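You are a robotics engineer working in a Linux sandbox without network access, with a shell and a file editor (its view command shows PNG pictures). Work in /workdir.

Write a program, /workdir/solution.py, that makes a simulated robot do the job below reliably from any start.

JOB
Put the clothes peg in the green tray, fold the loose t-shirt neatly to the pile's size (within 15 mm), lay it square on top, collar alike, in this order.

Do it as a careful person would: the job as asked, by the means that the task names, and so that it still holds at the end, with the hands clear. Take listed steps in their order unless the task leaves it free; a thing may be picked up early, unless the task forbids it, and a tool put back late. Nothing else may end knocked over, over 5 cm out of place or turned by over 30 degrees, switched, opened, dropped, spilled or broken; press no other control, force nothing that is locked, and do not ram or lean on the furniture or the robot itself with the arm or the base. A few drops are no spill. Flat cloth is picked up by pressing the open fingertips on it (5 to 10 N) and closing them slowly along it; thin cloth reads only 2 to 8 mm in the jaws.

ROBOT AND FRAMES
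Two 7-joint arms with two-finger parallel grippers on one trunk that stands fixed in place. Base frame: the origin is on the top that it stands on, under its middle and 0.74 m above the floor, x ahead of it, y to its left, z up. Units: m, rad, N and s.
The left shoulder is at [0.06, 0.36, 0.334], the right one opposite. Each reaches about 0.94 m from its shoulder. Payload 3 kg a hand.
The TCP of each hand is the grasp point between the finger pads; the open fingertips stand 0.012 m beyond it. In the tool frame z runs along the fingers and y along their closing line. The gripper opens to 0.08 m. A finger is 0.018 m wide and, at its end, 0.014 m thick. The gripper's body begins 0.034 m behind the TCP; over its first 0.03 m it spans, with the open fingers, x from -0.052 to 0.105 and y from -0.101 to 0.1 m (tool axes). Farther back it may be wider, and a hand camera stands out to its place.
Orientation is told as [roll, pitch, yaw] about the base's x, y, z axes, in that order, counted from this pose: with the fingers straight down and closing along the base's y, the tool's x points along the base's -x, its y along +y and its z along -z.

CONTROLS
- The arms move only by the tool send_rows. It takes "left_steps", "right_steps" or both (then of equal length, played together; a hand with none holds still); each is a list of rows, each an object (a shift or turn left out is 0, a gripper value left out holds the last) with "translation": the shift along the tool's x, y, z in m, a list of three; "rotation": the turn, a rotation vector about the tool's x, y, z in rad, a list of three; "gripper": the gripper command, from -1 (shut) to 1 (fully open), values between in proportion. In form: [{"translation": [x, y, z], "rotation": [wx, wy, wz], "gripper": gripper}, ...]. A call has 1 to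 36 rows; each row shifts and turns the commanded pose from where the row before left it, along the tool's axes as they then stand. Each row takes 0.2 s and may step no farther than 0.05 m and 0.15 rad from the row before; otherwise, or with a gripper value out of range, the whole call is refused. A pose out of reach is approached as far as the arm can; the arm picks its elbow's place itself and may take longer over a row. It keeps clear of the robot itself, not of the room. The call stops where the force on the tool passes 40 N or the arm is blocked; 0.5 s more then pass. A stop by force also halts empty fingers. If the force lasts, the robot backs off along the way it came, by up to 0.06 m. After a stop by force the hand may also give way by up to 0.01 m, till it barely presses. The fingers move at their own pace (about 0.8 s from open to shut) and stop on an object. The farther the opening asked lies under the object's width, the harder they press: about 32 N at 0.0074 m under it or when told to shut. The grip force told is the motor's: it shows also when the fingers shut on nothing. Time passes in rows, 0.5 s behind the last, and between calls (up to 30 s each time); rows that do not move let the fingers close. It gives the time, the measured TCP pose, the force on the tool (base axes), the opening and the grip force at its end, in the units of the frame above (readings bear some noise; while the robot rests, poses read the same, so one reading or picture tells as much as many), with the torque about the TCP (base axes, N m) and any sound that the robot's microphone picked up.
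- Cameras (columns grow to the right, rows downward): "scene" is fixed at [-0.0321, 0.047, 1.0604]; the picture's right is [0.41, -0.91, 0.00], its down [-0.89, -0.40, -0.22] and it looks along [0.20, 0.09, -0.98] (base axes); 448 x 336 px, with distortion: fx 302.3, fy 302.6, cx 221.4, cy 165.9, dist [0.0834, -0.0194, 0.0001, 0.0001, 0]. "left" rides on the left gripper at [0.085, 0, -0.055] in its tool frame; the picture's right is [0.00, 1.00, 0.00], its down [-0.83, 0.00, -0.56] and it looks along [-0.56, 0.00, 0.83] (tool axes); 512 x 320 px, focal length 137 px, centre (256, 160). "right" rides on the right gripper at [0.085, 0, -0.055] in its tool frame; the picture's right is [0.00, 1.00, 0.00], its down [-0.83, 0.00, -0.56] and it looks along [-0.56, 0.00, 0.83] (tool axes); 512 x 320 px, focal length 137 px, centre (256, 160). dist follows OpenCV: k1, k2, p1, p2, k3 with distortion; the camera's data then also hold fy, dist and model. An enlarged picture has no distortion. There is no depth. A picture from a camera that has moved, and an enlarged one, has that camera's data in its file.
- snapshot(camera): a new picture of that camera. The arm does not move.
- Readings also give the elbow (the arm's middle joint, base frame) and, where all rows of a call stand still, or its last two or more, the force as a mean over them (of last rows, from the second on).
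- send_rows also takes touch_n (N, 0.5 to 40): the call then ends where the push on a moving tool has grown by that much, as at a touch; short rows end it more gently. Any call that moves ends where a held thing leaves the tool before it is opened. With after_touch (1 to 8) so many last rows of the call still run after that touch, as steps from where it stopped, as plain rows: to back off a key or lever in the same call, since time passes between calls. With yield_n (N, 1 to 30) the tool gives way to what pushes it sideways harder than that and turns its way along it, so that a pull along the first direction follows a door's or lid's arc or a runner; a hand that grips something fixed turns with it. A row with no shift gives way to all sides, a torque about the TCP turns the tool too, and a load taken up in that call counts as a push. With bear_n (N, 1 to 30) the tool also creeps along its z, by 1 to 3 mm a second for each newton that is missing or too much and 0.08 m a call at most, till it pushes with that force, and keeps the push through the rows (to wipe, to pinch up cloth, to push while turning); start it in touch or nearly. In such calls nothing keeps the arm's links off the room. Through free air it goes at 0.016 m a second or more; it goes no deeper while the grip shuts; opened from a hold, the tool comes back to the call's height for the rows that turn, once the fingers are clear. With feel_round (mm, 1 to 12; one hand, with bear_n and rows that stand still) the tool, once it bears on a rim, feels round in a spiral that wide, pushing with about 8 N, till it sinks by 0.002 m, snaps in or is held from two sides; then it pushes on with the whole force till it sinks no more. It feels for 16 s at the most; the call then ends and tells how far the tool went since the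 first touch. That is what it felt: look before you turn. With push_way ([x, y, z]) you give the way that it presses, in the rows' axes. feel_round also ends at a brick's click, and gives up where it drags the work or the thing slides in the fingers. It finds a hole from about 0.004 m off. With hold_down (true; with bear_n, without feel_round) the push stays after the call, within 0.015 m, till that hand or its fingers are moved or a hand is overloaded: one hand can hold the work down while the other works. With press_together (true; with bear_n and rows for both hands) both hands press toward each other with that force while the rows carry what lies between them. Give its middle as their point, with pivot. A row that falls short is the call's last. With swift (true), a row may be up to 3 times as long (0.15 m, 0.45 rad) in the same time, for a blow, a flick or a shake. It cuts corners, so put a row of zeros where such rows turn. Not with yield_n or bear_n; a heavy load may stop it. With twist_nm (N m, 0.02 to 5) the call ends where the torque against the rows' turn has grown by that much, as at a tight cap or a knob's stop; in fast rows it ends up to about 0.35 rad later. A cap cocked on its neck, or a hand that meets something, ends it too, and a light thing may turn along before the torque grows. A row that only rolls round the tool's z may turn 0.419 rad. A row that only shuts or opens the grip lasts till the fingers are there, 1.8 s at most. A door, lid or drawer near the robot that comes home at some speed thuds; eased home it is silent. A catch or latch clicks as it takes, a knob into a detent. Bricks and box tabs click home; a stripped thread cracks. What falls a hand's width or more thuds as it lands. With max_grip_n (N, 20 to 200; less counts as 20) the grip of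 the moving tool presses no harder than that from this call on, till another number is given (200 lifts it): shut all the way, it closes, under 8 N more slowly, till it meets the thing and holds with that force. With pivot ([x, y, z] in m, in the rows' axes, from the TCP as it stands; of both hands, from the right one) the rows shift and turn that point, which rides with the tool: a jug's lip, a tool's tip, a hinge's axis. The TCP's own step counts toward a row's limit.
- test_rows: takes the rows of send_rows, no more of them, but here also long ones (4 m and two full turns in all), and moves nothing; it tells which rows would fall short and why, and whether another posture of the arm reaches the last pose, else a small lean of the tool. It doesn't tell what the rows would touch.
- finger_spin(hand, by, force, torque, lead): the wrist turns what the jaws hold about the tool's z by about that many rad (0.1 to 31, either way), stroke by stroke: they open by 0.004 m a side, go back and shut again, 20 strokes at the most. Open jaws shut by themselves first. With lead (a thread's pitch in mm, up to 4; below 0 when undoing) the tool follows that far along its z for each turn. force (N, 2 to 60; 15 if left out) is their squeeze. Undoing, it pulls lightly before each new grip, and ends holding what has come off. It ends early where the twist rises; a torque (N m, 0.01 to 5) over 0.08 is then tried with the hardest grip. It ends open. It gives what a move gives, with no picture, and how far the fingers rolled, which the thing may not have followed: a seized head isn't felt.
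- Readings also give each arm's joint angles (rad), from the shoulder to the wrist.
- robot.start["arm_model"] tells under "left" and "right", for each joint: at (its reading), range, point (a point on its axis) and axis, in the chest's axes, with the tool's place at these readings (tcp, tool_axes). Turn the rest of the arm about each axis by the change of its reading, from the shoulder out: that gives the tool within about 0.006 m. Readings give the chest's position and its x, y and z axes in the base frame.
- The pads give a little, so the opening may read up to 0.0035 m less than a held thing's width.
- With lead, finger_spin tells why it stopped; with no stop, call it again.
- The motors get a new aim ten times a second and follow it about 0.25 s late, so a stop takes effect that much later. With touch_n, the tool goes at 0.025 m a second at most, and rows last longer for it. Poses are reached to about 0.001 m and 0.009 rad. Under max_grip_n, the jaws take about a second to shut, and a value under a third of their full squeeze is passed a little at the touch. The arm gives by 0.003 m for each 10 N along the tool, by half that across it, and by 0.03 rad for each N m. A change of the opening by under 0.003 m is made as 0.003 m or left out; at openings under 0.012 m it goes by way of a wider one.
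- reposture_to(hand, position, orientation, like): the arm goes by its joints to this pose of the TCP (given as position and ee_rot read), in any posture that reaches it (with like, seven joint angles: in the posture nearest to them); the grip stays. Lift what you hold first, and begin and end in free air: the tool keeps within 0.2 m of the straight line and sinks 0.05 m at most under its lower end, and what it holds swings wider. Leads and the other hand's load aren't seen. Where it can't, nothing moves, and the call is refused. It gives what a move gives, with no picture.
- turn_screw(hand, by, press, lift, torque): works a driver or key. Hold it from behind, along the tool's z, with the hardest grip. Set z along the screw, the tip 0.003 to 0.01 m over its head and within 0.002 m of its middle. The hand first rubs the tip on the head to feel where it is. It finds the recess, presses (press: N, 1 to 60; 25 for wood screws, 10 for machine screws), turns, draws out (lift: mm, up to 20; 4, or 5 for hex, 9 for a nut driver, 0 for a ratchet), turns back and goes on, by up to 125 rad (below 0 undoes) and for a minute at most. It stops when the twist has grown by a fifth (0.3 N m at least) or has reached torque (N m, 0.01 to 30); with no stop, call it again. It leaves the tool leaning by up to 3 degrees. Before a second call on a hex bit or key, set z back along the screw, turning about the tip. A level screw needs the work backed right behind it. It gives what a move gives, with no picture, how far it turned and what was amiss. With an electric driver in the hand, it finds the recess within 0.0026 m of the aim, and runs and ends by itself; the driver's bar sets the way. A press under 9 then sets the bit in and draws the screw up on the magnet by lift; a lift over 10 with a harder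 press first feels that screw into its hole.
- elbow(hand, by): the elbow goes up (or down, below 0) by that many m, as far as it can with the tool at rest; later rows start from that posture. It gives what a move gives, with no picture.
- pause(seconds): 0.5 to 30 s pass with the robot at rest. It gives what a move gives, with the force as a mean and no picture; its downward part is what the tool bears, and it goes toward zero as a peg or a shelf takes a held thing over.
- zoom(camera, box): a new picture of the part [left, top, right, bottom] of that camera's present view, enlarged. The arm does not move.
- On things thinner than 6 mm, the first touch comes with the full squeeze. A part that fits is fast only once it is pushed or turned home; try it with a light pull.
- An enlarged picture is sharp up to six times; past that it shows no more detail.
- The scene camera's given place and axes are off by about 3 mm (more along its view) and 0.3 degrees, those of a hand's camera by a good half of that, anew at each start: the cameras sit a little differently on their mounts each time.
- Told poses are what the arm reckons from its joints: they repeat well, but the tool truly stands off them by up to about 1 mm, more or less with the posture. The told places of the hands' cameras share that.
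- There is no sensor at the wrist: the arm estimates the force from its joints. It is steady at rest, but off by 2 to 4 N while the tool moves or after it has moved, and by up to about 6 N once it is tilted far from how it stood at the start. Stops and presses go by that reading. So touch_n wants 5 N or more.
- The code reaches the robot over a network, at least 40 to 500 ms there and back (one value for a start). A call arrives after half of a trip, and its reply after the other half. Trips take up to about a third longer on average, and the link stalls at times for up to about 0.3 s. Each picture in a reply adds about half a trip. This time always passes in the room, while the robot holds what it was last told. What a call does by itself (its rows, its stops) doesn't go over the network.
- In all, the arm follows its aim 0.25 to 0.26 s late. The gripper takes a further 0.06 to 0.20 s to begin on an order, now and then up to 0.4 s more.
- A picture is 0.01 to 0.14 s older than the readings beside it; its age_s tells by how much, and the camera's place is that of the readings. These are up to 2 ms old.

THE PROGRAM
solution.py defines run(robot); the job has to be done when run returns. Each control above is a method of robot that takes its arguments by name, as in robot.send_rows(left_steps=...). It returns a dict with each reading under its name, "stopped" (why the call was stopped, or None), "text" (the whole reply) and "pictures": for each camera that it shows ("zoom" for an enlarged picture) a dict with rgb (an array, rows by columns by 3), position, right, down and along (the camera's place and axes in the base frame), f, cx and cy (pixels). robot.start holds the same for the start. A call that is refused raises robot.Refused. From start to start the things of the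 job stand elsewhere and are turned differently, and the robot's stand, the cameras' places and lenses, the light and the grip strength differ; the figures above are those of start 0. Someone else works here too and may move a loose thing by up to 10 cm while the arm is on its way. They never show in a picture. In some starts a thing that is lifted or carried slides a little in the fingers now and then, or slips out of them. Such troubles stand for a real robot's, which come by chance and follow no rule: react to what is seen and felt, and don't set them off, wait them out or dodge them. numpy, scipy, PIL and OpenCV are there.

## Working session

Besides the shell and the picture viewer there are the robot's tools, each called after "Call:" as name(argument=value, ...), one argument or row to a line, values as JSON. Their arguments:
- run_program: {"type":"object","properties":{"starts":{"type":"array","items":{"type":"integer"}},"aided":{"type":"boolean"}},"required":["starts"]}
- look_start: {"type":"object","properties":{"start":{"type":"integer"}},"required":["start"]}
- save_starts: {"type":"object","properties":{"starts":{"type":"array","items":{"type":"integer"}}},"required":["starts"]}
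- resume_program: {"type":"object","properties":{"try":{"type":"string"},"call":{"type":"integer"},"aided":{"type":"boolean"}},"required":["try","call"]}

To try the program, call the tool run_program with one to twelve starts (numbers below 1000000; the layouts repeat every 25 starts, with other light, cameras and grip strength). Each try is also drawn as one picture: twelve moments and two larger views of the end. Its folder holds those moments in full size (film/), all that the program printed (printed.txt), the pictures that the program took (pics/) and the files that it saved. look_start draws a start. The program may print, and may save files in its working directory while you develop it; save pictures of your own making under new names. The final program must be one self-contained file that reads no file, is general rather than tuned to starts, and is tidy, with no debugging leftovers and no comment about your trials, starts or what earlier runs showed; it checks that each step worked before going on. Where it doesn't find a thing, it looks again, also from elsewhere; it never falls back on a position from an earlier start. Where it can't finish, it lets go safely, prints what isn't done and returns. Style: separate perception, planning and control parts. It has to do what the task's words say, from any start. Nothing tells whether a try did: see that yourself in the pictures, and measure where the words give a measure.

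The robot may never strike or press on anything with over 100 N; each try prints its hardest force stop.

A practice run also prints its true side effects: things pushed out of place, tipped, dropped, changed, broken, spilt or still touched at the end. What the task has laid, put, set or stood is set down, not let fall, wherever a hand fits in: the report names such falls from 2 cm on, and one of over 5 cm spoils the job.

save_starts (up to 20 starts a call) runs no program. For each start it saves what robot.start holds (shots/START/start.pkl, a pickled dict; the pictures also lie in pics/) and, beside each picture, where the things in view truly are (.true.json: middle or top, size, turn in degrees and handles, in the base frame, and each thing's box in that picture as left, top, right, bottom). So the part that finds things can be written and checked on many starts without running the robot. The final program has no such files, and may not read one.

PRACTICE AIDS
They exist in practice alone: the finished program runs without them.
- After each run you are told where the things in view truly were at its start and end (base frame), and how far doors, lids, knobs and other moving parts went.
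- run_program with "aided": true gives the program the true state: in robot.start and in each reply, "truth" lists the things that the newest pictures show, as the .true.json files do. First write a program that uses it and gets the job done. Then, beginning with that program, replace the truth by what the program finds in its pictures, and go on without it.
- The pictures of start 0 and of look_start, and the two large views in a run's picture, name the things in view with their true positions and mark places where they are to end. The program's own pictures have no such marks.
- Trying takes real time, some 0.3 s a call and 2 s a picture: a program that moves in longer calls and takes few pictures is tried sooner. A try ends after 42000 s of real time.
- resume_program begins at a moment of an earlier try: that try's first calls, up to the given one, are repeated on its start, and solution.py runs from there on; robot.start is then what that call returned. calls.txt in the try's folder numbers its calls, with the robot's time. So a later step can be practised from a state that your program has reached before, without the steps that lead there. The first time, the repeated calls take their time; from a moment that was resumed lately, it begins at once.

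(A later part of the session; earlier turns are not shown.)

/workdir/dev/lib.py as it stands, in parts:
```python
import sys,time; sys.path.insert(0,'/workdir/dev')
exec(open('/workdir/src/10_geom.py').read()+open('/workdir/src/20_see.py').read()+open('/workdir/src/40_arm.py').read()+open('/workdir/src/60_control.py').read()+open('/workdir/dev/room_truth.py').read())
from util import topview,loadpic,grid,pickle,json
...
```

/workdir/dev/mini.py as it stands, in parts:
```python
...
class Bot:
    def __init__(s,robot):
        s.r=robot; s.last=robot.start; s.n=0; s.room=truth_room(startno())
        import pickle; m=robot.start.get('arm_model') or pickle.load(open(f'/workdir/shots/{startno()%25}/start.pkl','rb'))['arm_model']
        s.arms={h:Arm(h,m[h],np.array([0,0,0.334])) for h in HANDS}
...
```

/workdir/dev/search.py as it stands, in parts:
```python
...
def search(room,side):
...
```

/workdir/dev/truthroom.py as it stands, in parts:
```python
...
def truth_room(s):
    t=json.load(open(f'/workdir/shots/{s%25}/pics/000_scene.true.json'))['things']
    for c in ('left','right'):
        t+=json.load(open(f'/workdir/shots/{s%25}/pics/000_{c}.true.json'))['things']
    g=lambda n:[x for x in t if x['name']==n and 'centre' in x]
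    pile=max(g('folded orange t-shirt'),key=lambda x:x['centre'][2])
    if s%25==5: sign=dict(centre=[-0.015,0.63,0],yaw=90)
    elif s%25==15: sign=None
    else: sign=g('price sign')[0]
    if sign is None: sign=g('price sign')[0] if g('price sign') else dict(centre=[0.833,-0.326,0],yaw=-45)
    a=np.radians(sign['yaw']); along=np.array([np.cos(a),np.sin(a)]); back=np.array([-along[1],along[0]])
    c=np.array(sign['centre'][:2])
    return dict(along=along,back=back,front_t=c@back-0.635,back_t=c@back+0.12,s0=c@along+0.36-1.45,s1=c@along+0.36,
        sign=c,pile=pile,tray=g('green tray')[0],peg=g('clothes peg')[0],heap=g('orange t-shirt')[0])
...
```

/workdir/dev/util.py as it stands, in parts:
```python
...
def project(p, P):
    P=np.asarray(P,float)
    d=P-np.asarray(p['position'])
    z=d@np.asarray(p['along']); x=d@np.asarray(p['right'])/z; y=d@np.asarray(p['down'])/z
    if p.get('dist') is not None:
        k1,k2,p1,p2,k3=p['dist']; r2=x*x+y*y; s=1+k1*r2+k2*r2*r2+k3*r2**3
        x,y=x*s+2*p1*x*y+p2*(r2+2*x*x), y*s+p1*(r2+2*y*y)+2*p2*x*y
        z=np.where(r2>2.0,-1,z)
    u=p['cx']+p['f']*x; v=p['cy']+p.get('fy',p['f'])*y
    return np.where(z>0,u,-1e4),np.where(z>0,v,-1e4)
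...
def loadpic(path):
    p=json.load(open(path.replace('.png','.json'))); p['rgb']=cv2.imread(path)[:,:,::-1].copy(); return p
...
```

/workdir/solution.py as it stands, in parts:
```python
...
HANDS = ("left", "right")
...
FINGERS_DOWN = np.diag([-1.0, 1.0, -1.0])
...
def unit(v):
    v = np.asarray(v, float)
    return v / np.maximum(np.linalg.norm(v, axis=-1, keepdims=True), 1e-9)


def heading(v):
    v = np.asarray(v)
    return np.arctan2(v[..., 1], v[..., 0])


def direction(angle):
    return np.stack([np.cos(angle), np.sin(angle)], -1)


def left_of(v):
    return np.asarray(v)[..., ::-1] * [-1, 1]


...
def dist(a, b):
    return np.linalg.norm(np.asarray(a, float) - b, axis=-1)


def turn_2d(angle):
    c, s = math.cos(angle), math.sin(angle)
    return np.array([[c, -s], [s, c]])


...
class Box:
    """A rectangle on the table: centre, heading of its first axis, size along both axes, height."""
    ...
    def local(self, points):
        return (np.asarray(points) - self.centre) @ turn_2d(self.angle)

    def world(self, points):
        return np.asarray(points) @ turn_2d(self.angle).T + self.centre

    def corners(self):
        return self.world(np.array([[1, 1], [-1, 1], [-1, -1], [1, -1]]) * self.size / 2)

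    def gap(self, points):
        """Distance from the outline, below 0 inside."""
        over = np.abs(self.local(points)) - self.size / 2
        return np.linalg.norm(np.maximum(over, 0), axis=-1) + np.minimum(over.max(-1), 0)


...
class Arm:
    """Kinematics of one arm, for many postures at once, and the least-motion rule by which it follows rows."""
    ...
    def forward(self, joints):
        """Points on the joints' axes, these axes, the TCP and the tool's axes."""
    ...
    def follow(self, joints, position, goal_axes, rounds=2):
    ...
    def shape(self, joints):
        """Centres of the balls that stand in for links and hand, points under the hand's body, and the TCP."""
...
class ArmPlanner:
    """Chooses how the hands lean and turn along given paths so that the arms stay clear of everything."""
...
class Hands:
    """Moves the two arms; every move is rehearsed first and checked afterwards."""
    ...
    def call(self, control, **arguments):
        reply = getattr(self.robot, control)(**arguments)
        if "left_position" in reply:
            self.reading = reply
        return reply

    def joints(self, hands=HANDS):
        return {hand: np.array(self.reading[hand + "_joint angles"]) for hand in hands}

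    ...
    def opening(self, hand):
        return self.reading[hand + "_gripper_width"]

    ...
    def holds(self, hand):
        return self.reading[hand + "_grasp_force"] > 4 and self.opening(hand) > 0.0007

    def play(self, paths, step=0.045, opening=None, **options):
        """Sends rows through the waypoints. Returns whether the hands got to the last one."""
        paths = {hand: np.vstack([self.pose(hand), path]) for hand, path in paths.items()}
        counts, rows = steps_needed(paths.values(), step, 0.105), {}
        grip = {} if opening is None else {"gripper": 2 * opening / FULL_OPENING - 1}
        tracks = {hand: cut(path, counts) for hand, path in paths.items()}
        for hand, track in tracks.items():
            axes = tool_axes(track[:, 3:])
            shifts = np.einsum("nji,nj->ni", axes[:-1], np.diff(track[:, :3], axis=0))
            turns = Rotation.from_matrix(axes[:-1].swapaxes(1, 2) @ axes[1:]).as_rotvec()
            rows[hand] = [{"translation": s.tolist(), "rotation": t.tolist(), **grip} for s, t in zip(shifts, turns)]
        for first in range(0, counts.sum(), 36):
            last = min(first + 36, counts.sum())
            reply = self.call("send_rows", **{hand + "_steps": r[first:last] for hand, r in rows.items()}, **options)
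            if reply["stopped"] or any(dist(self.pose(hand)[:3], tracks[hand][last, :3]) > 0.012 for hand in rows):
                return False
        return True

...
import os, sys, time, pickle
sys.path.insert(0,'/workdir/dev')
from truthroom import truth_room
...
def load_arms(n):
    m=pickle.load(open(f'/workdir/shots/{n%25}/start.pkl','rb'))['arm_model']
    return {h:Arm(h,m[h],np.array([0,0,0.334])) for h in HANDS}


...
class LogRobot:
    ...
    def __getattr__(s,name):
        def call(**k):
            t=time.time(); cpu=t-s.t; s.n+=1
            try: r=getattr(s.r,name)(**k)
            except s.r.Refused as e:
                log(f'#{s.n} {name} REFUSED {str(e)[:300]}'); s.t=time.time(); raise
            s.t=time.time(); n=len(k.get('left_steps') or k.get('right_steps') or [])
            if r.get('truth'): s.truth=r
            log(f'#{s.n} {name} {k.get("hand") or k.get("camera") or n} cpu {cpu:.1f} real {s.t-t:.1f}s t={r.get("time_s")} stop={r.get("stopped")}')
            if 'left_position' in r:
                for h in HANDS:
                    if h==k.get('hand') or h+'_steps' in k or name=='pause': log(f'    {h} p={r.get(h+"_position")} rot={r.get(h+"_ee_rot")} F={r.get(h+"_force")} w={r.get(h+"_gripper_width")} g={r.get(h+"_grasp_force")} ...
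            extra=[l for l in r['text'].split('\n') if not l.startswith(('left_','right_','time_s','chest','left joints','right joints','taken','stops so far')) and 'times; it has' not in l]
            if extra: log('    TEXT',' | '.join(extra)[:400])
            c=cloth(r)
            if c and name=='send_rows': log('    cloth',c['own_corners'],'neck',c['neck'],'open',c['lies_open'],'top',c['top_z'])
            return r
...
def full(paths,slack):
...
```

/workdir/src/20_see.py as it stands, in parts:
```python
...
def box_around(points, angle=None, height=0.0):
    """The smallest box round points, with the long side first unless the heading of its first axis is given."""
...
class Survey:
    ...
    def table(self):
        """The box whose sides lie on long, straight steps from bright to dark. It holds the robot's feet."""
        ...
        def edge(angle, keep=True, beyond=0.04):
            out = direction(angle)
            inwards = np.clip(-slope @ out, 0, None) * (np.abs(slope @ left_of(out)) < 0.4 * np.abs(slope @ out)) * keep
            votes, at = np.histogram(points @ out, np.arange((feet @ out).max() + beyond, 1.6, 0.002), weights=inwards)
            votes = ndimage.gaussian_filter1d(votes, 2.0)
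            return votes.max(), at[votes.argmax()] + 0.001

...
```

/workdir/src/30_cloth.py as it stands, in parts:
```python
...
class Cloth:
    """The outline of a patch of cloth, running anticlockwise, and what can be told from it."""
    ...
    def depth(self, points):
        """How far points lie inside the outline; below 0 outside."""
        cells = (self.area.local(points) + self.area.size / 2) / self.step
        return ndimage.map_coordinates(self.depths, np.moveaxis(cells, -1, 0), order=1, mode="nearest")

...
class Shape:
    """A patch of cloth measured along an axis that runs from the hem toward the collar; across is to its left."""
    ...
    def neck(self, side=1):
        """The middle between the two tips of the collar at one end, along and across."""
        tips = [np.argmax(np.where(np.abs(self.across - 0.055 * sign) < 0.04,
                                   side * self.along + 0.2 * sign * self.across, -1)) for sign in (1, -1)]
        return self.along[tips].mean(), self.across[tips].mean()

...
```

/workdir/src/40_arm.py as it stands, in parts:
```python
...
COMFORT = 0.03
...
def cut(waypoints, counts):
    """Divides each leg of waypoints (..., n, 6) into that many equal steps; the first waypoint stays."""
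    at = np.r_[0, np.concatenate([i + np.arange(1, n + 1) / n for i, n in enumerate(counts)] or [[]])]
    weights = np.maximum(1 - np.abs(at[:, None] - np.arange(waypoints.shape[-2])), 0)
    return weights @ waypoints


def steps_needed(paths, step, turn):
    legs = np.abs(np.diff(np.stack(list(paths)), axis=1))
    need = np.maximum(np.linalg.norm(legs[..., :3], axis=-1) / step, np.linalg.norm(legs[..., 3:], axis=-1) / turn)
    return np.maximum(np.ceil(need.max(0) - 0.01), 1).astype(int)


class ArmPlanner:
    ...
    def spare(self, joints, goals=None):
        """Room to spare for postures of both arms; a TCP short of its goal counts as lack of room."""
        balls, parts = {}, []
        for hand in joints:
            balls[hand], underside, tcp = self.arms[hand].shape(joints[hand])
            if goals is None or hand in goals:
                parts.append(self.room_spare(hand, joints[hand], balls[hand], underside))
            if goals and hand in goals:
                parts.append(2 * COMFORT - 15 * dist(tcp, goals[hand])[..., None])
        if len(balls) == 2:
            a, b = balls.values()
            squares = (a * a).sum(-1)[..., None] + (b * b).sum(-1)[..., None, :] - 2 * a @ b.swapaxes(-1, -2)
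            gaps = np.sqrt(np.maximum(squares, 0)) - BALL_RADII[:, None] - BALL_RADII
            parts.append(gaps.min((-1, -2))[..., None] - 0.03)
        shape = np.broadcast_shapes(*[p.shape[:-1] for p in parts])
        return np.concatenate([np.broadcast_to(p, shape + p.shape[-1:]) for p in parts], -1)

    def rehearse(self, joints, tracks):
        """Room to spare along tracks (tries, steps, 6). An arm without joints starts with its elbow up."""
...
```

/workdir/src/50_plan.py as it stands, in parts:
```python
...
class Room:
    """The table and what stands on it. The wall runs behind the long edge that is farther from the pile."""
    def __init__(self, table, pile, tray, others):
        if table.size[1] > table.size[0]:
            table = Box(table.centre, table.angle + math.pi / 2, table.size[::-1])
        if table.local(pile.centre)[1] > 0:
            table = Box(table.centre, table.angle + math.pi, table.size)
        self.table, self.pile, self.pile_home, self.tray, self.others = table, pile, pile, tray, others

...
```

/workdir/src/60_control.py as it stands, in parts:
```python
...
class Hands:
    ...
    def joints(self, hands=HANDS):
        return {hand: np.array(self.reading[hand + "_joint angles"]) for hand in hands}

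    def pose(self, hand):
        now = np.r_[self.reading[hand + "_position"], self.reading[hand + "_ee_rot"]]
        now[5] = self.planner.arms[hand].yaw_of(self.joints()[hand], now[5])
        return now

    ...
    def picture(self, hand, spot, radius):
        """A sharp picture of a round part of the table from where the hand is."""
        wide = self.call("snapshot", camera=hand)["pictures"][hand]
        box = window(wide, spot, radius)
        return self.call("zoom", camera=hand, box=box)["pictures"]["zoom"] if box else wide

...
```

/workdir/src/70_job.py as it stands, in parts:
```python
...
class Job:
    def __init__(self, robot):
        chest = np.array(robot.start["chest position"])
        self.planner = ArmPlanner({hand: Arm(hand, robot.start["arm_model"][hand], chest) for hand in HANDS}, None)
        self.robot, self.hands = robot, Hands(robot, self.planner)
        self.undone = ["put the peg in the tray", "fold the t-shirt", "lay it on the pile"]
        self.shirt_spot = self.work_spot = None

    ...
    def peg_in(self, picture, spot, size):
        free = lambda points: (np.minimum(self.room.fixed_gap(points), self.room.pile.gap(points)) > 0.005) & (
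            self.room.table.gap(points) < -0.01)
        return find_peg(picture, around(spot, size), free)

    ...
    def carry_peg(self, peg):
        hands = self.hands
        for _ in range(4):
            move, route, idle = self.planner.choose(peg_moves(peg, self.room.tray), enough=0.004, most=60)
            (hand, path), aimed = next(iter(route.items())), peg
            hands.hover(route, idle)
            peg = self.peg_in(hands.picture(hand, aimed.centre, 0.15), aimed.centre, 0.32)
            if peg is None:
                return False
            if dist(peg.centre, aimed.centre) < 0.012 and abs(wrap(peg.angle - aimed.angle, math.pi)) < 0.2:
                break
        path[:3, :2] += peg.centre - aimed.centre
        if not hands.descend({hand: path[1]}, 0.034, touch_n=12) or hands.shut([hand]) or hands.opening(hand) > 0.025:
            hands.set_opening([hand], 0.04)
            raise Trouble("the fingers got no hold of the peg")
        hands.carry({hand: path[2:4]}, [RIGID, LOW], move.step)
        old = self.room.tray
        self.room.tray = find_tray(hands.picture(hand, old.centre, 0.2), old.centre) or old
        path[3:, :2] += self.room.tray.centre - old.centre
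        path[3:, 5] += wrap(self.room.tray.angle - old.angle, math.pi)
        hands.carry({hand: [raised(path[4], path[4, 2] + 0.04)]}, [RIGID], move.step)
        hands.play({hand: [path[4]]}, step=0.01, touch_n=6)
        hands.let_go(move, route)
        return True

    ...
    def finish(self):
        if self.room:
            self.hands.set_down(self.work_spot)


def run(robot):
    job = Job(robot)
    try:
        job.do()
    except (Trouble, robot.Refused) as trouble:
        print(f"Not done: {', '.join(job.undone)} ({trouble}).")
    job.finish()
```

```bash
cd /workdir && cat > dev/hooks.py <<'EOF'


# ---- dev hooks
import os, sys, time, pickle, traceback, copy
LOG=open('log.txt','w'); CALLS=open('calllog.txt','w'); T0=time.time(); STATE={'n':0,'truth':None,'looks':[]}
np.set_printoptions(precision=3,suppress=True,linewidth=200)
def startno(): return int(os.getcwd().split('start')[-1].split('_')[0])
def log(*a):
    for f in (LOG,CALLS): print(f"[{STATE['n']} {(time.time()-T0)/60:.0f}m]",*a,file=f,flush=True)
def truth_of(r,name):
    return [t for t in (r.get('truth') or []) if isinstance(t,dict) and t.get('name')==name]
class LogRobot:
    def __init__(s,r): s.r=r; s.start=r.start; s.Refused=r.Refused; s.t=time.process_time()
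    def __getattr__(s,name):
        def call(**k):
            t=time.time(); cpu=time.process_time()-s.t
            try: r=getattr(s.r,name)(**k)
            except s.r.Refused as e:
                log(f'{name} REFUSED {str(e)[:200]}'); s.t=time.process_time(); raise
            STATE['n']+=1; s.t=time.process_time(); n=len(k.get('left_steps') or k.get('right_steps') or [])
            w=lambda *a:print(*a,file=CALLS,flush=True)
            w(f'#{STATE["n"]} {name} {k.get("hand") or k.get("camera") or n} cpu {cpu:.1f} real {time.time()-t:.1f}s t={r.get("time_s")}')
            if r.get('stopped'): log('STOPPED',name,r['stopped'])
            if 'left_position' in r:
                for h in HANDS:
                    if h==k.get('hand') or h+'_steps' in k: w(f'    {h} p={r.get(h+"_position")} rot={r.get(h+"_ee_rot")} F={r.get(h+"_force")} w={r.get(h+"_gripper_width")} g={r.get(h+"_grasp_force")} J={r[h+"_joint angles"]}')
            extra=[l for l in r['text'].split('\n') if l and not l.startswith(('left_','right_','time_s','chest','left joints','right joints','taken','stops so far')) and 'times; it has' not in l]
            if extra: w('    TEXT',' | '.join(extra)[:400])
            for c in truth_of(r,'orange t-shirt')[:1]:
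                STATE['truth']=c
                if name=='zoom': w('    TRUTH',c)
            return r
        return call
def brief(x):
    if isinstance(x,Box): return f'Box({x.centre},{math.degrees(x.angle):.0f},{x.size})'
    if isinstance(x,Cloth): return f'Cloth({x.centre},area {x.size:.3f},print {x.shows_print},whole {x.whole})'
    if isinstance(x,Shape): return f'Shape({brief(x.frame)})'
    if isinstance(x,Corner): return f'Corner({x.point},{x.angle:.1f})'
    if isinstance(x,(list,tuple)): return '('+','.join(map(brief,x[:4]))+')'
    if isinstance(x,dict) or callable(x) or isinstance(x,(Job,Hands,Room)) or hasattr(x,'__next__'): return ''
    if isinstance(x,Move): return 'Move'
    return f'{x:.3f}' if isinstance(x,float) else str(x)
def traced(f,enter=True):
    def g(*a,**k):
        if enter: log('>',f.__name__,*map(brief,a))
        try: r=f(*a,**k)
        except Trouble as e: log('!',f.__name__,e); raise
        if r is not None or not enter: log('<',f.__name__,brief(r))
        return r
    return g
for _n in 'carry_peg slide_pile hang_and_spread spread_by lay_by_hem stack'.split(): setattr(Job,_n,traced(getattr(Job,_n)))
for _n in 'see_pile peg_is_in_tray peg_in lay_flat fold_shirt'.split(): setattr(Job,_n,traced(getattr(Job,_n),False))
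Hands.set_down=traced(Hands.set_down); parking_spot=traced(parking_spot,False)
_find_cloth=find_cloth
def find_cloth(picture,spot,room,z=0.004):
    c=_find_cloth(picture,spot,room,z); job=STATE['job']
    STATE['looks'].append(dict(n=STATE['n'],spot=spot,z=z,truth=STATE['truth'],boxes={k:vars(getattr(room,k)).copy() for k in ('table','pile','pile_home','tray')},others=[vars(b) for b in room.others],work_spot=job.work_spot,stage=sys._getframe(2).f_code.co_name))
    pickle.dump(STATE['looks'],open('looks.pkl','wb')); log('cloth',brief(c),'hem',c and brief(c.hem()))
    return c
_flat=lies_flat
def lies_flat(s,t):
    r=_flat(s,t); log('flat?',r,brief(s),'neck',np.array(s.neck()),'sides',np.array([[sd*s.edge(sd,*p).mean() for p in ((0.03,0.1),(0.1,0.2),(0.27,0.34))] for sd in (1,-1)]).ravel()); return r
_route=ArmPlanner.route; _choose=ArmPlanner.choose
def _r(s,*a,**k):
    r=_route(s,*a,**k); STATE.setdefault('sp',[]).append(round(r[1],3)); return r
def _c(s,*a,**k):
    STATE['sp']=[]
    try: r=_choose(s,*a,**k)
    except Trouble: log('choose FAILED',STATE['sp']); raise
    log('choose',STATE['sp'][-6:],len(STATE['sp']),{h:(p[1,:2].round(3).tolist(),p[-2,:2].round(3).tolist()) for h,p in r[1].items()}); return r
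ArmPlanner.route=_r; ArmPlanner.choose=_c
_shut=Hands.shut
def _s(s,hands):
    r=_shut(s,hands); log('shut',{h:s.opening(h) for h in hands}); return r
Hands.shut=_s
def restore(job,path,n):
    L=[l for l in pickle.load(open(path+'/looks.pkl','rb')) if l['n']<=n][-1]; b={k:Box(**v) for k,v in L['boxes'].items()}
    room=job.planner.room=Room(b['table'],b['pile_home'],b['tray'],[Box(**v) for v in L['others']]); room.pile=b['pile']
    job.work_spot=L['work_spot']; job.shirt_spot=L['spot']; STATE['n']=n
def run(robot):
    if 'arm_model' not in robot.start: robot.start['arm_model']=pickle.load(open(f'/workdir/shots/{startno()%25}/start.pkl','rb'))['arm_model']
    robot=LogRobot(robot); job=STATE['job']=Job(robot)
    try: experiment(job)
    except (Trouble,robot.Refused) as e: log('GAVE UP',e); print('Not done',job.undone,e)
    except Exception: log(traceback.format_exc()); print('CRASH'); return
    job.finish(); log('END')
def experiment(job): job.do()
EOF
cat > dev/mk.sh <<'EOF'
cd /workdir; cat src/[1-7]0_*.py dev/hooks.py $1 > solution.py
EOF
cat > dev/fake.py <<'EOF'
import os,sys,pickle,glob,traceback
sys.path.insert(0,'/workdir/dev')
start=int(sys.argv[1]); flip=len(sys.argv)>2
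os.makedirs(f'/tmp/fake/999_start{start}',exist_ok=True); os.chdir(f'/tmp/fake/999_start{start}')
exec(open('/workdir/solution.py').read())
from util import loadpic
from truthroom import truth_room
S=pickle.load(open(f'/workdir/shots/{start%25}/start.pkl','rb')); TR=truth_room(start)
arms={h:Arm(h,S['arm_model'][h],np.array([0,0,0.334])) for h in HANDS}
d=glob.glob(f'/workdir/runs/0[23][90]_start{200+start%25}')
real={f.split('/')[-1][:-4]:loadpic(f) for f in sorted(glob.glob(d[0]+'/pics/00*.png'))} if d else {}
queue=[real[k] for k in real if not k.startswith('000')][:6]
OUT=np.array([(0,0.159),(0.25,0.159),(0.25,0.2),(0.33,0.24),(0.385,0.15),(0.43,0.053),(0.422,0)]); OUT=np.r_[OUT,OUT[::-1]*[1,-1]].astype('f4')
M=np.array([(a,b) for a in np.arange(0,0.44,0.004) for b in np.arange(-0.24,0.241,0.004) if cv2.pointPolygonTest(OUT,(a,b),False)>=0])
class R:
    class Refused(Exception): pass
    def __init__(s):
        s.q={h:np.array(S[h+'_joint angles']) for h in arms}; s.w={h:0.08 for h in arms}; s.held={}; s.trail={}
        a=heading(TR['along']); s.table=Box(TR['along']*(TR['s0']+TR['s1'])/2+TR['back']*(TR['front_t']+TR['back_t'])/2,a,(TR['s1']-TR['s0'],TR['back_t']-TR['front_t']))
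        s.pile=Box(TR['pile']['centre'][:2],math.radians(TR['pile']['yaw']+90),(0.229,0.189),0.042); s.home=s.pile.centre.copy()
        s.tray=Box(TR['tray']['centre'][:2],math.radians(TR['tray']['yaw']),(0.13,0.10),0.028); s.sign=Box(TR['sign'],a,(0.21,0.117),0.134)
        s.peg=Box(TR['peg']['centre'][:2],math.radians(TR['peg']['yaw']),PEG_SIZE,0.014)
        c=np.array(TR['heap']['centre'][:2]); tip=np.array(TR['heap']['own_corners'][3][:2]); s.sign1=(1 if flip else -1)*(1 if s.pile.centre[1]>0 else 1)
        g=dist(M,(0.33,0.24*s.sign1)); rnd=np.random.default_rng(0); u=unit(c-tip)
        s.W=np.where((g<0.08)[:,None],tip+g[:,None]*direction(heading(u)+rnd.uniform(-.7,.7,len(g))),c+0.01*u+0.095*np.sqrt(rnd.random((len(g),1)))*direction(rnd.uniform(0,7,len(g))))
        s.up=False; s.z=0.003; s.start={**S,**s.rep()}
        if real: s.start['pictures']={k:real['000_'+k] for k in ('scene','left','right')}
    def tcp(s,h): return arms[h].forward(s.q[h])[2:]
    def rep(s):
        r=dict(text='',stopped=None)
        for h in arms:
            p,A=s.tcp(h); r[h+'_position']=p.round(4); r[h+'_ee_rot']=Rotation.from_matrix(A@FINGERS_DOWN).as_euler('xyz').round(3); r[h+'_joint angles']=s.q[h].round(3); r[h+'_force']=[0,0,0]
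            r[h+'_gripper_width']=0.004 if h in s.held else s.w[h]; r[h+'_grasp_force']=30*(s.w[h]<0.003)
        return r
    def release(s):
        hs=list(s.held); T={h:np.array(s.trail[h]) for h in hs}; top=max(t[:,2].max() for t in T.values()); t0=T[hs[0]]
        if s.held[hs[0]]=='peg': s.peg=Box(t0[-1,:2],s.tray.angle,PEG_SIZE,0.014)
        elif len(hs)==2:
            a,b=[T[h][-1,:2] for h in hs]; a0,b0=[T[h][0,:2] for h in hs]; e=unit(b-a); n=left_of(e); n=n*np.sign(n@(t0[-5,:2]-a))
            if top>0.28 and t0[-1,2]<0.05:
                ma,mb=[M[s.held[h]] for h in hs]; me=unit(mb-ma); mn=left_of(me); off=(M-ma)@mn; sg=np.sign(off.mean()); off=off*sg
                s.W=(a+b)/2+((M-(ma+mb)/2)@me)[:,None]*e+np.where(off<-0.025,-off,off)[:,None]*n; s.up=sg*(left_of(e)@n)<0; s.z=0.003
            elif top>0.28: s.W=(s.W-(a0+b0)/2)@turn_2d(heading(b-a)-heading(b0-a0)).T+(a+b)/2-0.012*n; s.z=0.06
            else:
                m=(a+a0)/2; n=left_of(unit((b+b0)/2-m)); n=n*np.sign(n@(a0-a)); o=(s.W-m)@n; s.W=s.W-2*np.maximum(o,0)[:,None]*n
        else: s.W=t0[-1,:2]+(s.W-s.W.mean(0))*0.4
        s.held={}
    def send_rows(s,**k):
        for i in range(len(k.get('left_steps') or k['right_steps'])):
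            for h in arms:
                if h+'_steps' not in k: continue
                row=k[h+'_steps'][i]; p0,A=s.tcp(h)
                assert np.linalg.norm(row.get('rotation',[0]))<=0.15 and np.linalg.norm(row.get('translation',[0]))<=0.05
                p=p0+A@np.array(row.get('translation',[0,0,0])); s.q[h]=arms[h].follow(s.q[h],p,A@Rotation.from_rotvec(row.get('rotation',[0,0,0])).as_matrix())
                if h in s.held: s.trail[h].append(p)
                if p[2]<0.03 and s.w[h]>0.06 and s.pile.gap(p[:2])<0.009:
                    sh=(p-p0)[:2]*min(1,(0.009-s.pile.gap(p[:2]))/max(1e-6,dist(p,p0))); s.pile.centre=s.pile.centre+sh; s.W=s.W+sh*(s.z>0.05)
                if 'gripper' in row:
                    assert -1<=row['gripper']<=1
                    s.w[h]=(row['gripper']+1)*0.04
                    if s.w[h]>0.01 and h in s.held and p[2]<0.12 and dist(p,s.trail[h][0])>0.01: s.release()
                    elif s.w[h]<0.003 and h not in s.held:
                        if dist(p[:2],s.peg.centre)<0.012: s.held[h]='peg'
                        elif dist(s.W,p[:2]).min()<0.01: s.held[h]=int(np.argmin(dist(s.W,p[:2])-0.1*dist(M,(0.22,0))))
                        s.trail[h]=[p]
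        if len(s.held)==1:
            (h,i),=s.held.items()
            if i!='peg' and s.trail[h][-1][2]>0.15 and h+'_steps' in k:
                p=s.trail[h][-1]; e=unit(p[:2]-s.trail[h][-3][:2]); g=dist(M,M[i]); L=g.max()
                s.W=p[:2]-np.maximum(g-0.23,0)[:,None]*e+np.minimum(0.06,L-g)[:,None]*np.sin(M[:,:1]*900+M[:,1:]*700)*left_of(e)
        return s.rep()
    def reposture_to(s,hand,position,orientation,like): s.q[hand]=np.array(like); return s.rep()
    def render(s,camera,box):
        p,A=s.tcp(camera); k=min(512/(box[2]-box[0]),320/(box[3]-box[1]))
        pic=dict(position=p+A@[0.085,0,-0.055],right=A@[0,1,0],down=A@unit([-0.83,0,-0.56]),along=A@unit([-0.56,0,0.83]),f=137*k,cx=(256-box[0])*k,cy=(160-box[1])*k)
        im=np.full((int((box[3]-box[1])*k),int((box[2]-box[0])*k),3),70,'u1'); pic['rgb']=im
        def px(P):
            r=P-pic['position']; z=np.maximum(r@pic['along'],0.02); return np.c_[pic['cx']+pic['f']*(r@pic['right'])/z,pic['cy']+pic['f']*(r@pic['down'])/z].round().astype('i4')
        def prism(c,z0,z1,col): cv2.fillConvexPoly(im,cv2.convexHull(px(np.vstack([np.insert(c,2,z,axis=1) for z in (z0,z1)]))),col)
        yy,xx=np.mgrid[:im.shape[0],:im.shape[1]]; ray=pic['along']+(xx-pic['cx'])[...,None]/pic['f']*pic['right']+(yy-pic['cy'])[...,None]/pic['f']*pic['down']
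        im[s.table.gap(pic['position'][:2]+ray[...,:2]*(pic['position'][2]/np.maximum(-ray[...,2],1e-3))[...,None])<0]=190
        prism(s.tray.corners(),0.02,0.028,(50,110,60)); prism(s.sign.corners(),0,0.13,(100,100,100))
        if 'peg' not in s.held.values(): prism(s.peg.corners(),0.004,0.014,(190,150,110))
        prism(s.pile.world(np.array([(-.114,.094),(.09,.094),(.114,.05),(.114,-.05),(.09,-.094),(-.114,-.094)])),0.015,0.025,(200,100,40))
        rad=max(1,int(round(0.003*pic['f']/pic['position'][2])))
        for q in px(np.insert(s.W,2,s.z,axis=1)): cv2.circle(im,tuple(map(int,q)),rad,(200,100,40),-1)
        if s.up:
            for q in px(np.insert(s.W[dist(M,(0.28,0))<0.03],2,s.z,axis=1)): cv2.circle(im,tuple(map(int,q)),rad,(230,230,230),-1)
        return pic
    def snapshot(s,camera): return dict(text='',pictures={camera:queue.pop(0) if queue else s.render(camera,[0,0,512,320])})
    def zoom(s,camera,box):
        pic=s.render(camera,box); cv2.imwrite(f'{STATE["n"]+1:03d}.png',pic['rgb'][:,:,::-1]); return dict(text='',pictures={'zoom':pic})
r=R(); run(r)
b=box_around(r.W,r.pile.angle); print(start,'calls',STATE['n'],'cpu %.0f'%time.process_time(),'pile off %.3f'%dist(r.pile.centre,r.home),'shirt',r.pile.local(b.centre),b.size,'peg',r.tray.gap(r.peg.centre)<0)
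EOF
sh dev/mk.sh; cd dev; time python fake.py 0; cat /tmp/fake/999_start0/log.txt | cut -c1-220
```

```text
Not done ['put the peg in the tray', 'fold the t-shirt', 'lay it on the pile'] the peg was not found or could not be moved
0 calls 108 cpu 31 pile off 0.000 shirt [0.129 0.254] [0.189 0.215] peg False
[26 0m] < peg_in Box([ 0.103 -0.011],150,[0.074 0.011])
[26 0m] > carry_peg  Box([ 0.103 -0.011],150,[0.074 0.011])
[26 0m] choose [0.009] 1 {'left': ([0.103, -0.011], [0.377, 0.42])}
[30 0m] < peg_in Box([ 0.102 -0.013],150,[0.074 0.011])
[33 0m] shut {'left': 0.004}
[33 0m] ! carry_peg there is no room for the arms to make a move
[33 0m] > set_down  [0.323 0.157]
[40 0m] < peg_in None
[43 0m] < peg_in None
[47 0m] < peg_in None
[51 0m] < peg_in None
[55 0m] < peg_in None
[59 0m] < peg_in None
[63 0m] < peg_in None
[67 0m] < peg_in None
[71 0m] < peg_in None
[75 0m] < peg_in None
[78 0m] < peg_in None
[82 0m] < peg_in None
[86 0m] < peg_in None
[90 0m] < peg_in None
[94 0m] < peg_in None
[98 0m] < peg_in None
[102 1m] < peg_in None
[106 1m] < peg_is_in_tray False
[106 1m] GAVE UP the peg was not found or could not be moved
[106 1m] > set_down  [0.323 0.157]
[108 1m] END
real	0m32.075s
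user	0m30.659s
sys	0m0.613s
```

```bash
cd /workdir/dev && sed -n '/^#27/,/^#37/p' /tmp/fake/999_start0/calllog.txt | cut -c1-230
```

```text
#27 reposture_to right cpu 1.7 real 0.0s t=None
    right p=[ 0.48 -0.36  0.3 ] rot=[ 0.  0. -0.] F=[0, 0, 0] w=0.08 g=0 J=[-0.    -0.348  0.     2.528  0.     0.961  0.   ]
#28 reposture_to left cpu 0.0 real 0.0s t=None
    left p=[ 0.103 -0.011  0.13 ] rot=[-0.02  -0.251  2.495] F=[0, 0, 0] w=0.08 g=0 J=[ 1.453 -0.015 -0.04   2.674  0.248  0.694 -2.585]
#29 snapshot left cpu 0.0 real 0.0s t=None
#30 zoom left cpu 0.0 real 0.0s t=None
[30 0m] < peg_in Box([ 0.102 -0.013],150,[0.074 0.011])
#31 send_rows 3 cpu 0.3 real 0.0s t=None
    left p=[ 0.102 -0.013  0.054] rot=[0.    0.    2.621] F=[0, 0, 0] w=0.034 g=0 J=[ 1.552  0.202 -0.072  2.778  0.088  0.162 -2.268]
#32 send_rows 3 cpu 0.0 real 0.0s t=None
    left p=[ 0.102 -0.013  0.015] rot=[0.    0.    2.621] F=[0, 0, 0] w=0.034 g=0 J=[ 1.507  0.357 -0.018  2.739  0.129  0.046 -2.301]
#33 send_rows 5 cpu 0.0 real 0.0s t=None
    left p=[ 0.102 -0.013  0.014] rot=[0.    0.    2.621] F=[0, 0, 0] w=0.004 g=30 J=[ 1.507  0.359 -0.017  2.738  0.129  0.045 -2.301]
[33 0m] shut {'left': 0.004}
[33 0m] ! carry_peg there is no room for the arms to make a move
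[33 0m] > set_down  [0.323 0.157]
#34 send_rows 1 cpu 0.2 real 0.0s t=None
    right p=[ 0.48 -0.36  0.3 ] rot=[ 0.  0. -0.] F=[0, 0, 0] w=0.035 g=0 J=[-0.    -0.348  0.     2.528  0.     0.961  0.   ]
#35 send_rows 1 cpu 0.0 real 0.0s t=None
    left p=[ 0.102 -0.013  0.014] rot=[0.    0.    2.621] F=[0, 0, 0] w=0.004 g=0 J=[ 1.507  0.359 -0.017  2.738  0.129  0.045 -2.301]
#36 send_rows 5 cpu 0.1 real 0.0s t=None
    left p=[ 0.102 -0.013  0.2  ] rot=[ 0.005 -0.059  2.616] F=[0, 0, 0] w=0.004 g=0 J=[ 1.526 -0.282 -0.087  2.757  0.041  0.698 -2.255]
#37 reposture_to left cpu 0.1 real 0.0s t=None
```

```bash
cd /workdir && cat >> dev/hooks.py <<'EOF'
_move=Hands.move
def _m(s,paths,slack,**k):
    try: return _move(s,paths,slack,**k)
    except NoRoom:
        P={h:np.array([s.pose(h),*p]) for h,p in paths.items()}; c=steps_needed(P.values(),0.07,0.35)
        sp=s.planner.rehearse(s.joints(),{h:cut(p[None],c) for h,p in P.items()})[0]; log('NOROOM',sp.min(0),sp.argmin(0),P); raise
Hands.move=_m
EOF
sh dev/mk.sh; cd dev; timeout 20 python fake.py 0; grep -A4 NOROOM /tmp/fake/999_start0/log.txt | cut -c1-320
```

```text
[33 0m] NOROOM [ 0.083  0.008  0.038  0.133  0.108  0.101  0.064  0.024  0.269  0.309  0.159  0.102 -0.031  0.228] [ 6  0  0  2  6  0  0  6  0  0  7 10  1  2] {'left': array([[ 0.102, -0.013,  0.014,  0.   ,  0.   , -3.662],
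       [ 0.102, -0.013,  0.13 ,  0.054, -0.491, -3.81 ],
       [ 0.377,  0.42 ,  0.2  , -0.03 , -0.582, -2.926]])}
[33 0m] ! carry_peg there is no room for the arms to make a move
[33 0m] > set_down  [0.323 0.157]
```

```bash
cd /workdir && python - <<'EOF'
p='/workdir/src/40_arm.py'; s=open(p).read()
s=s.replace('''                parts.append(2 * COMFORT - 15 * dist(tcp, goals[hand])[..., None])''','''                short = dist(tcp, goals[hand])[..., None]
                parts.append(np.maximum(2 * COMFORT - 15 * short, 0.008 - 2 * short))''')
open(p,'w').write(s)
EOF
sh dev/mk.sh; cd dev; time python fake.py 0; cat /tmp/fake/999_start0/log.txt | cut -c1-200
```

```text
CRASH
0 calls 98 cpu 14 pile off 0.139 shirt [-0.001  0.365] [0.318 0.512] peg True
[26 0m] < peg_in Box([ 0.103 -0.011],150,[0.074 0.011])
[26 0m] > carry_peg  Box([ 0.103 -0.011],150,[0.074 0.011])
[26 0m] choose [0.009] 1 {'left': ([0.103, -0.011], [0.377, 0.42])}
[30 0m] < peg_in Box([0.192 0.113],113,[0.074 0.011])
[30 0m] choose [-0.029, -0.002, -0.024, -0.002, -0.026, 0.008] 7 {'left': ([0.192, 0.113], [0.377, 0.42])}
[35 0m] < peg_in None
[35 0m] < carry_peg False
[40 0m] < peg_in Box([ 0.103 -0.011],151,[0.074 0.011])
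[40 0m] > carry_peg  Box([ 0.103 -0.011],151,[0.074 0.011])
[40 0m] choose [0.009] 1 {'left': ([0.103, -0.011], [0.377, 0.42])}
[44 0m] < peg_in Box([ 0.102 -0.012],150,[0.074 0.011])
[47 0m] shut {'left': 0.004}
[54 0m] < carry_peg True
[59 0m] < peg_is_in_tray True
[63 0m] cloth Cloth([0.272 0.158],area 0.031,print False,whole True) hem None
[63 0m] < parking_spot [0.638 0.327]
[63 0m] > slide_pile  [0.638 0.327] 
[63 0m] choose [0.032] 1 {'left': ([0.453, 0.146], [0.551, 0.245])}
[72 0m] < see_pile Box([0.639 0.325],132,[0.232 0.192])
[72 0m] < slide_pile True
[76 0m] cloth Cloth([0.272 0.158],area 0.031,print False,whole True) hem None
[76 0m] > hang_and_spread  Cloth([0.272 0.158],area 0.031,print False,whole True) 0
[76 0m] choose [0.04] 1 {'right': ([0.225, 0.066], [0.175, 0.034])}
[81 0m] shut {'right': 0.004}
[85 0m] cloth Cloth([0.29  0.133],area 0.020,print False,whole False) hem None
[85 0m] choose [0.029] 1 {'left': ([0.363, 0.192], [0.363, 0.192])}
[89 0m] shut {'left': 0.004}
[93 0m] < hang_and_spread ([0.624 0.132],[ 0.28  -0.157])
[98 0m] Traceback (most recent call last):
  File "<string>", line 1722, in run
  File "<string>", line 1726, in experiment
  File "<string>", line 1374, in do
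  File "<string>", line 1685, in g
  File "<string>", line 1600, in fold_shirt
  File "<string>", line 1685, in g
  File "<string>", line 1581, in lay_flat
  File "<string>", line 1441, in see_shirt
  File "<string>", line 1697, in find_cloth
  File "<string>", line 387, in hem
  File "<string>", line 366, in depth
    raise RuntimeError('input and output rank must be > 0')
RuntimeError: input and output rank must be > 0

real	0m14.345s
user	0m14.153s
sys	0m0.331s
```

```bash
cd /workdir && python - <<'EOF'
p='/workdir/src/30_cloth.py'; s=open(p).read()
s=s.replace('''        return ndimage.map_coordinates(self.depths, np.moveaxis(cells, -1, 0), order=1, mode="nearest")''','''        return ndimage.map_coordinates(self.depths, cells.reshape(-1, 2).T, order=1, mode="nearest").reshape(cells.shape[:-1])''')
open(p,'w').write(s)
p='/workdir/src/70_job.py'; s=open(p).read()
s=s.replace('''            peg = self.peg_in(hands.picture(hand, aimed.centre, 0.15), aimed.centre, 0.32)
''','''            picture = hands.picture(hand, aimed.centre, 0.15)
            peg = self.peg_in(picture, aimed.centre, 0.14) or self.peg_in(picture, aimed.centre, 0.32)
''')
open(p,'w').write(s)
EOF
wc -l src/*; sh dev/mk.sh; cd dev; time python fake.py 0; sed -n '/hang_and_spread (/,$p' /tmp/fake/999_start0/log.txt | cut -c1-200
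```

```text
   95 src/10_geom.py
  228 src/20_see.py
  138 src/30_cloth.py
  277 src/40_arm.py
  416 src/50_plan.py
  198 src/60_control.py
  288 src/70_job.py
 1640 total
0 calls 180 cpu 28 pile off 0.016 shirt [0.001 0.001] [0.236 0.189] peg True
[79 0m] < hang_and_spread ([0.62  0.128],[ 0.284 -0.154])
[84 0m] cloth Cloth([0.374 0.068],area 0.116,print True,whole True) hem None
[84 0m] > spread_by  (Corner([ 0.251 -0.168],1.8),Corner([0.335 0.299],1.7))
[84 0m] choose [0.025] 1 {'left': ([0.337, 0.285], [0.624, 0.132]), 'right': ([0.257, -0.155], [0.28, -0.157])}
[89 0m] shut {'left': 0.004, 'right': 0.004}
[94 0m] < spread_by True
[99 0m] cloth Cloth([0.363 0.092],area 0.124,print False,whole True) hem ([0.36  0.335],[0.125 0.133])
[99 0m] > lay_by_hem  ([0.36  0.335],[0.125 0.133]) False
[99 0m] choose [0.001, 0.001, 0.006, -0.047, -0.036, -0.023] 6 {'left': ([0.354, 0.316], [0.113, 0.086]), 'right': ([0.144, 0.136], [0.314, -0.115])}
[104 0m] shut {'left': 0.004, 'right': 0.004}
[109 0m] < lay_by_hem laid
[114 0m] cloth Cloth([0.359 0.127],area 0.144,print False,whole True) hem ([0.098 0.087],[ 0.316 -0.135])
[114 0m] flat? True Shape(Box([ 0.206 -0.026],45,[0. 0.])) neck [0.43 0.  ] sides [0.158 0.159 0.227 0.157 0.157 0.219]
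[114 0m] < lay_flat Shape(Box([ 0.206 -0.026],45,[0. 0.]))
[114 0m] choose [-0.02, -0.004] 2 {'left': ([0.278, 0.335], [0.439, 0.172]), 'right': ([0.114, 0.091], [0.19, 0.014])}
[119 0m] shut {'left': 0.004, 'right': 0.004}
[128 0m] cloth Cloth([0.386 0.097],area 0.111,print False,whole True) hem ([0.142 0.041],[ 0.317 -0.133])
[128 0m] choose [0.012] 1 {'left': ([0.321, -0.118], [0.249, -0.045]), 'right': ([0.567, 0.043], [0.412, 0.2])}
[133 0m] shut {'left': 0.004, 'right': 0.004}
[142 0m] cloth Cloth([0.357 0.121],area 0.081,print False,whole True) hem None
[142 0m] choose [0.003, -0.016] 2 {'left': ([0.43, 0.294], [0.158, 0.027]), 'right': ([0.531, 0.191], [0.259, -0.076])}
[147 0m] shut {'left': 0.004, 'right': 0.004}
[156 0m] cloth Cloth([0.262 0.029],area 0.043,print False,whole True) hem None
[156 0m] < fold_shirt Shape(Box([ 0.179 -0.052],44,[0. 0.]))
[156 0m] > stack  Shape(Box([ 0.179 -0.052],44,[0. 0.]))
[156 0m] > slide_pile  [0.553 0.214] 
[156 0m] choose [0.032] 1 {'left': ([0.719, 0.414], [0.634, 0.303])}
[165 0m] < see_pile Box([0.552 0.217],132,[0.231 0.191])
[165 0m] < slide_pile True
[165 0m] choose [0.006] 1 {'left': ([0.282, 0.151], [0.666, 0.201]), 'right': ([0.385, 0.045], [0.556, 0.102])}
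[170 0m] shut {'left': 0.004, 'right': 0.004}
[178 0m] < see_pile Box([0.551 0.217],132,[0.247 0.197])
[178 0m] > set_down  [0.323 0.157]
[180 0m] END
real	0m27.566s
user	0m27.516s
sys	0m0.334s
```

```bash
cd /workdir/dev && cat > all.sh <<'EOF'
cd /workdir/dev; export OMP_NUM_THREADS=1 OPENBLAS_NUM_THREADS=1
for n in ${L:-0 1 2 3 4 5 6 7 8 9 10 11 12 13 14 15 16 17 18 19 20 21 23 24}; do echo $n; done | xargs -P2 -I{} sh -c "timeout 150 python fake.py {} $1 2>&1 | tr '\n' ' ' | cut -c1-230; echo"
EOF
sh all.sh | grep .
```

```text
Still running in the background as job /tmp/bash_jobs.1000/8481c47f6ce4 (pid 6418).
```

```bash
cat /tmp/bash_jobs.1000/8481c47f6ce4/stdout; cd /tmp/fake; for n in $(seq 0 24); do echo $n $(grep -h 'choose \[' 999_start$n/log.txt 2>/dev/null | python -c "
import sys,re
print(*[max(eval(re.search(r'choose (\[.*?\])',l).group(1))) for l in sys.stdin])" | cut -c1-150); done
```

```text
0 calls 180 cpu 27 pile off 0.016 shirt [0.001 0.001] [0.236 0.189] peg True 
Not done ['lay it on the pile'] there is no room for the arms to make a move 1 calls 168 cpu 37 pile off 0.140 shirt [0.297 0.071] [0.26  0.276] peg True 
Not done ['fold the t-shirt', 'lay it on the pile'] the arms found no free way 2 calls 113 cpu 23 pile off 0.140 shirt [0.052 0.515] [0.461 0.465] peg True 
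Not done ['fold the t-shirt', 'lay it on the pile'] there is no room for the arms to make a move 3 calls 121 cpu 21 pile off 0.000 shirt [-0.019  0.469] [0.47  0.407] peg True 
Not done ['lay it on the pile'] there is no room for the arms to make a move 5 calls 167 cpu 29 pile off 0.141 shirt [0.    0.001] [0.238 0.189] peg True 
6 calls 198 cpu 33 pile off 0.002 shirt [-0.     0.001] [0.236 0.189] peg True 
8 calls 178 cpu 42 pile off 0.029 shirt [ 0.001 -0.   ] [0.237 0.189] peg True 
Not done ['lay it on the pile'] there is no room for the arms to make a move 10 calls 170 cpu 34 pile off 0.098 shirt [ 0.001 -0.   ] [0.236 0.189] peg True 
11 calls 203 cpu 46 pile off 0.002 shirt [0.001 0.   ] [0.235 0.188] peg True 
12 calls 190 cpu 57 pile off 0.004 shirt [0.001 0.   ] [0.236 0.189] peg True 
Not done ['fold the t-shirt', 'lay it on the pile'] there is no room for the arms to make a move 14 calls 135 cpu 38 pile off 0.018 shirt [0.179 0.405] [0.447 0.253] peg True 
Not done ['lay it on the pile'] there is no room for the arms to make a move 13 calls 180 cpu 57 pile off 0.096 shirt [0.001 0.   ] [0.236 0.188] peg True 
Not done ['lay it on the pile'] there is no room for the arms to make a move 15 calls 172 cpu 27 pile off 0.230 shirt [ 0.002 -0.001] [0.237 0.189] peg True 
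17 calls 181 cpu 56 pile off 0.027 shirt [0. 0.] [0.236 0.189] peg True 
Not done ['lay it on the pile'] there is no room for the arms to make a move 19 calls 189 cpu 58 pile off 0.100 shirt [ 0.001 -0.   ] [0.236 0.189] peg True 
20 calls 194 cpu 44 pile off 0.022 shirt [0. 0.] [0.238 0.189] peg True 
Not done ['lay it on the pile'] there is no room for the arms to make a move 23 calls 150 cpu 36 pile off 0.000 shirt [0.424 0.25 ] [0.245 0.202] peg True 
Not done ['fold the t-shirt', 'lay it on the pile'] the t-shirt could not be laid flat 24 calls 354 cpu 27 pile off 0.000 shirt [0.275 0.336] [0.471 0.471] peg True 
0 0.009 0.032 0.038 0.025 0.025 0.006 -0.004 0.012 0.003 0.032 0.006
1 0.027 0.027 0.027 0.026 0.018 0.009 0.026 0.02 0.01 0.032 0.032
2 0.007 0.032 0.05 0.058 0.0 0.014
3 0.006 0.033 0.022 0.003 0.011 0.017
4
5 0.01 0.051 0.027 0.001 0.011 0.027 0.017 0.032 0.032 0.022
6 0.02 0.032 0.029 0.017 0.012 0.009 0.002 0.044 -0.001 0.032 -0.004 0.002 0.002
7
8 -0.031 0.052 0.025 0.017 -0.01 -0.005 0.042 0.01 0.032 0.032 0.009
9
10 0.008 0.043 0.026 0.02 0.009 0.002 0.018 0.011 0.032 -0.006
11 0.023 0.004 0.032 0.046 0.026 0.014 0.006 0.013 0.026 0.005 0.032 -0.007 -0.0 0.002
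12 0.0 0.032 0.031 0.02 0.014 0.003 0.007 0.04 0.005 0.032 0.01 0.002
13 -0.041 0.032 0.047 0.017 0.012 0.01 0.014 0.041 0.007 0.032 0.003
14 0.006 0.032 0.049 0.026 -0.01 0.018 0.011
15 0.009 0.025 0.013 0.03 0.026 0.031 0.035 0.004 0.032 0.016 0.011
16
17 0.011 0.032 0.034 0.025 0.015 -0.009 0.015 0.024 -0.002 0.032 -0.008
18
19 -0.018 0.032 0.052 0.023 0.015 -0.008 0.011 0.028 -0.006 0.032 0.032 -0.004
20 0.027 0.032 0.032 0.03 0.027 0.019 -0.002 0.012 0.028 -0.003 0.032 0.032 -0.0
21
22
23 0.009 0.026 0.035 0.003 0.016 -0.004 0.025 -0.002
24 0.027 0.011 0.026 0.022 0.04 0.031 0.026 0.02 0.06 0.027 0.021 0.06 0.031 0.021 0.06 0.025 0.03 0.042 0.027 0.024 0.06 0.026 0.021 0.058 0.006
```

```bash
cd /tmp/fake; tail -n 3 999_start{4,7}/calllog.txt | cut -c1-200; for n in 1 2 3 5 10 13 14 15 19 23; do echo == $n; grep -B3 -E 'FAILED|NOROOM|GAVE' 999_start$n/log.txt | tail -n 5 | cut -c1-210; done
```

```text
==> 999_start4/calllog.txt <==
#68 zoom right cpu 0.0 real 0.0s t=None
[68 2m] < peg_in Box([ 0.283 -0.052],-135,[0.074 0.011])
[68 2m] > carry_peg  Box([ 0.283 -0.052],-135,[0.074 0.011])

==> 999_start7/calllog.txt <==
#79 zoom left cpu 0.0 real 0.0s t=None
[79 2m] < peg_in Box([0.411 0.304],117,[0.074 0.011])
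[79 2m] > carry_peg  Box([0.411 0.304],117,[0.074 0.011])
== 1
[166 1m] < see_pile Box([ 0.38  -0.466],63,[0.232 0.193])
[166 1m] < slide_pile True
[166 1m] choose FAILED [-0.018]
[166 1m] ! stack there is no room for the arms to make a move
[166 1m] GAVE UP there is no room for the arms to make a move
== 2
[110 0m] < lay_by_hem laid
[111 0m] ! lay_flat the arms found no free way
[111 0m] ! fold_shirt the arms found no free way
[111 0m] GAVE UP the arms found no free way
== 3
[110 0m] shut {'left': 0.004, 'right': 0.004}
[119 0m] cloth Cloth([ 0.21  -0.016],area 0.108,print False,whole True) hem ([0.267 0.228],[0.036 0.141])
[119 0m] choose FAILED [-0.021, -0.084]
[119 0m] ! fold_shirt there is no room for the arms to make a move
[119 0m] GAVE UP there is no room for the arms to make a move
== 5
[165 0m] > slide_pile  [0.474 0.506]  0.030
[165 0m] choose FAILED [-0.036, -0.036]
[165 0m] ! slide_pile there is no room for the arms to make a move
[165 0m] ! stack there is no room for the arms to make a move
[165 0m] GAVE UP there is no room for the arms to make a move
== 10
[168 1m] > slide_pile  [0.655 0.346]  0.030
[168 1m] choose FAILED [-0.036, -0.04]
[168 1m] ! slide_pile there is no room for the arms to make a move
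[168 1m] ! stack there is no room for the arms to make a move
[168 1m] GAVE UP there is no room for the arms to make a move
== 13
[178 1m] > slide_pile  [0.662 0.374]  0.030
[178 1m] choose FAILED [-0.036, -0.034]
[178 1m] ! slide_pile there is no room for the arms to make a move
[178 1m] ! stack there is no room for the arms to make a move
[178 1m] GAVE UP there is no room for the arms to make a move
== 14
[123 1m] shut {'left': 0.004, 'right': 0.004}
[133 1m] cloth Cloth([0.322 0.123],area 0.080,print False,whole True) hem None
[133 1m] choose FAILED [-0.031, -0.058]
[133 1m] ! fold_shirt there is no room for the arms to make a move
[133 1m] GAVE UP there is no room for the arms to make a move
== 15
[170 0m] > slide_pile  [ 0.446 -0.625]  0.030
[170 0m] choose FAILED [-0.036, -0.037]
[170 0m] ! slide_pile there is no room for the arms to make a move
[170 0m] ! stack there is no room for the arms to make a move
[170 0m] GAVE UP there is no room for the arms to make a move
== 19
[187 1m] > slide_pile  [0.656 0.364]  0.030
[187 1m] choose FAILED [-0.032, -0.032]
[187 1m] ! slide_pile there is no room for the arms to make a move
[187 1m] ! stack there is no room for the arms to make a move
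[187 1m] GAVE UP there is no room for the arms to make a move
== 23
[148 1m] > slide_pile  [ 0.388 -0.441] 
[148 1m] choose FAILED [-0.042, -0.12, -0.013, -0.158]
[148 1m] ! slide_pile there is no room for the arms to make a move
[148 1m] ! stack there is no room for the arms to make a move
[148 1m] GAVE UP there is no room for the arms to make a move
```

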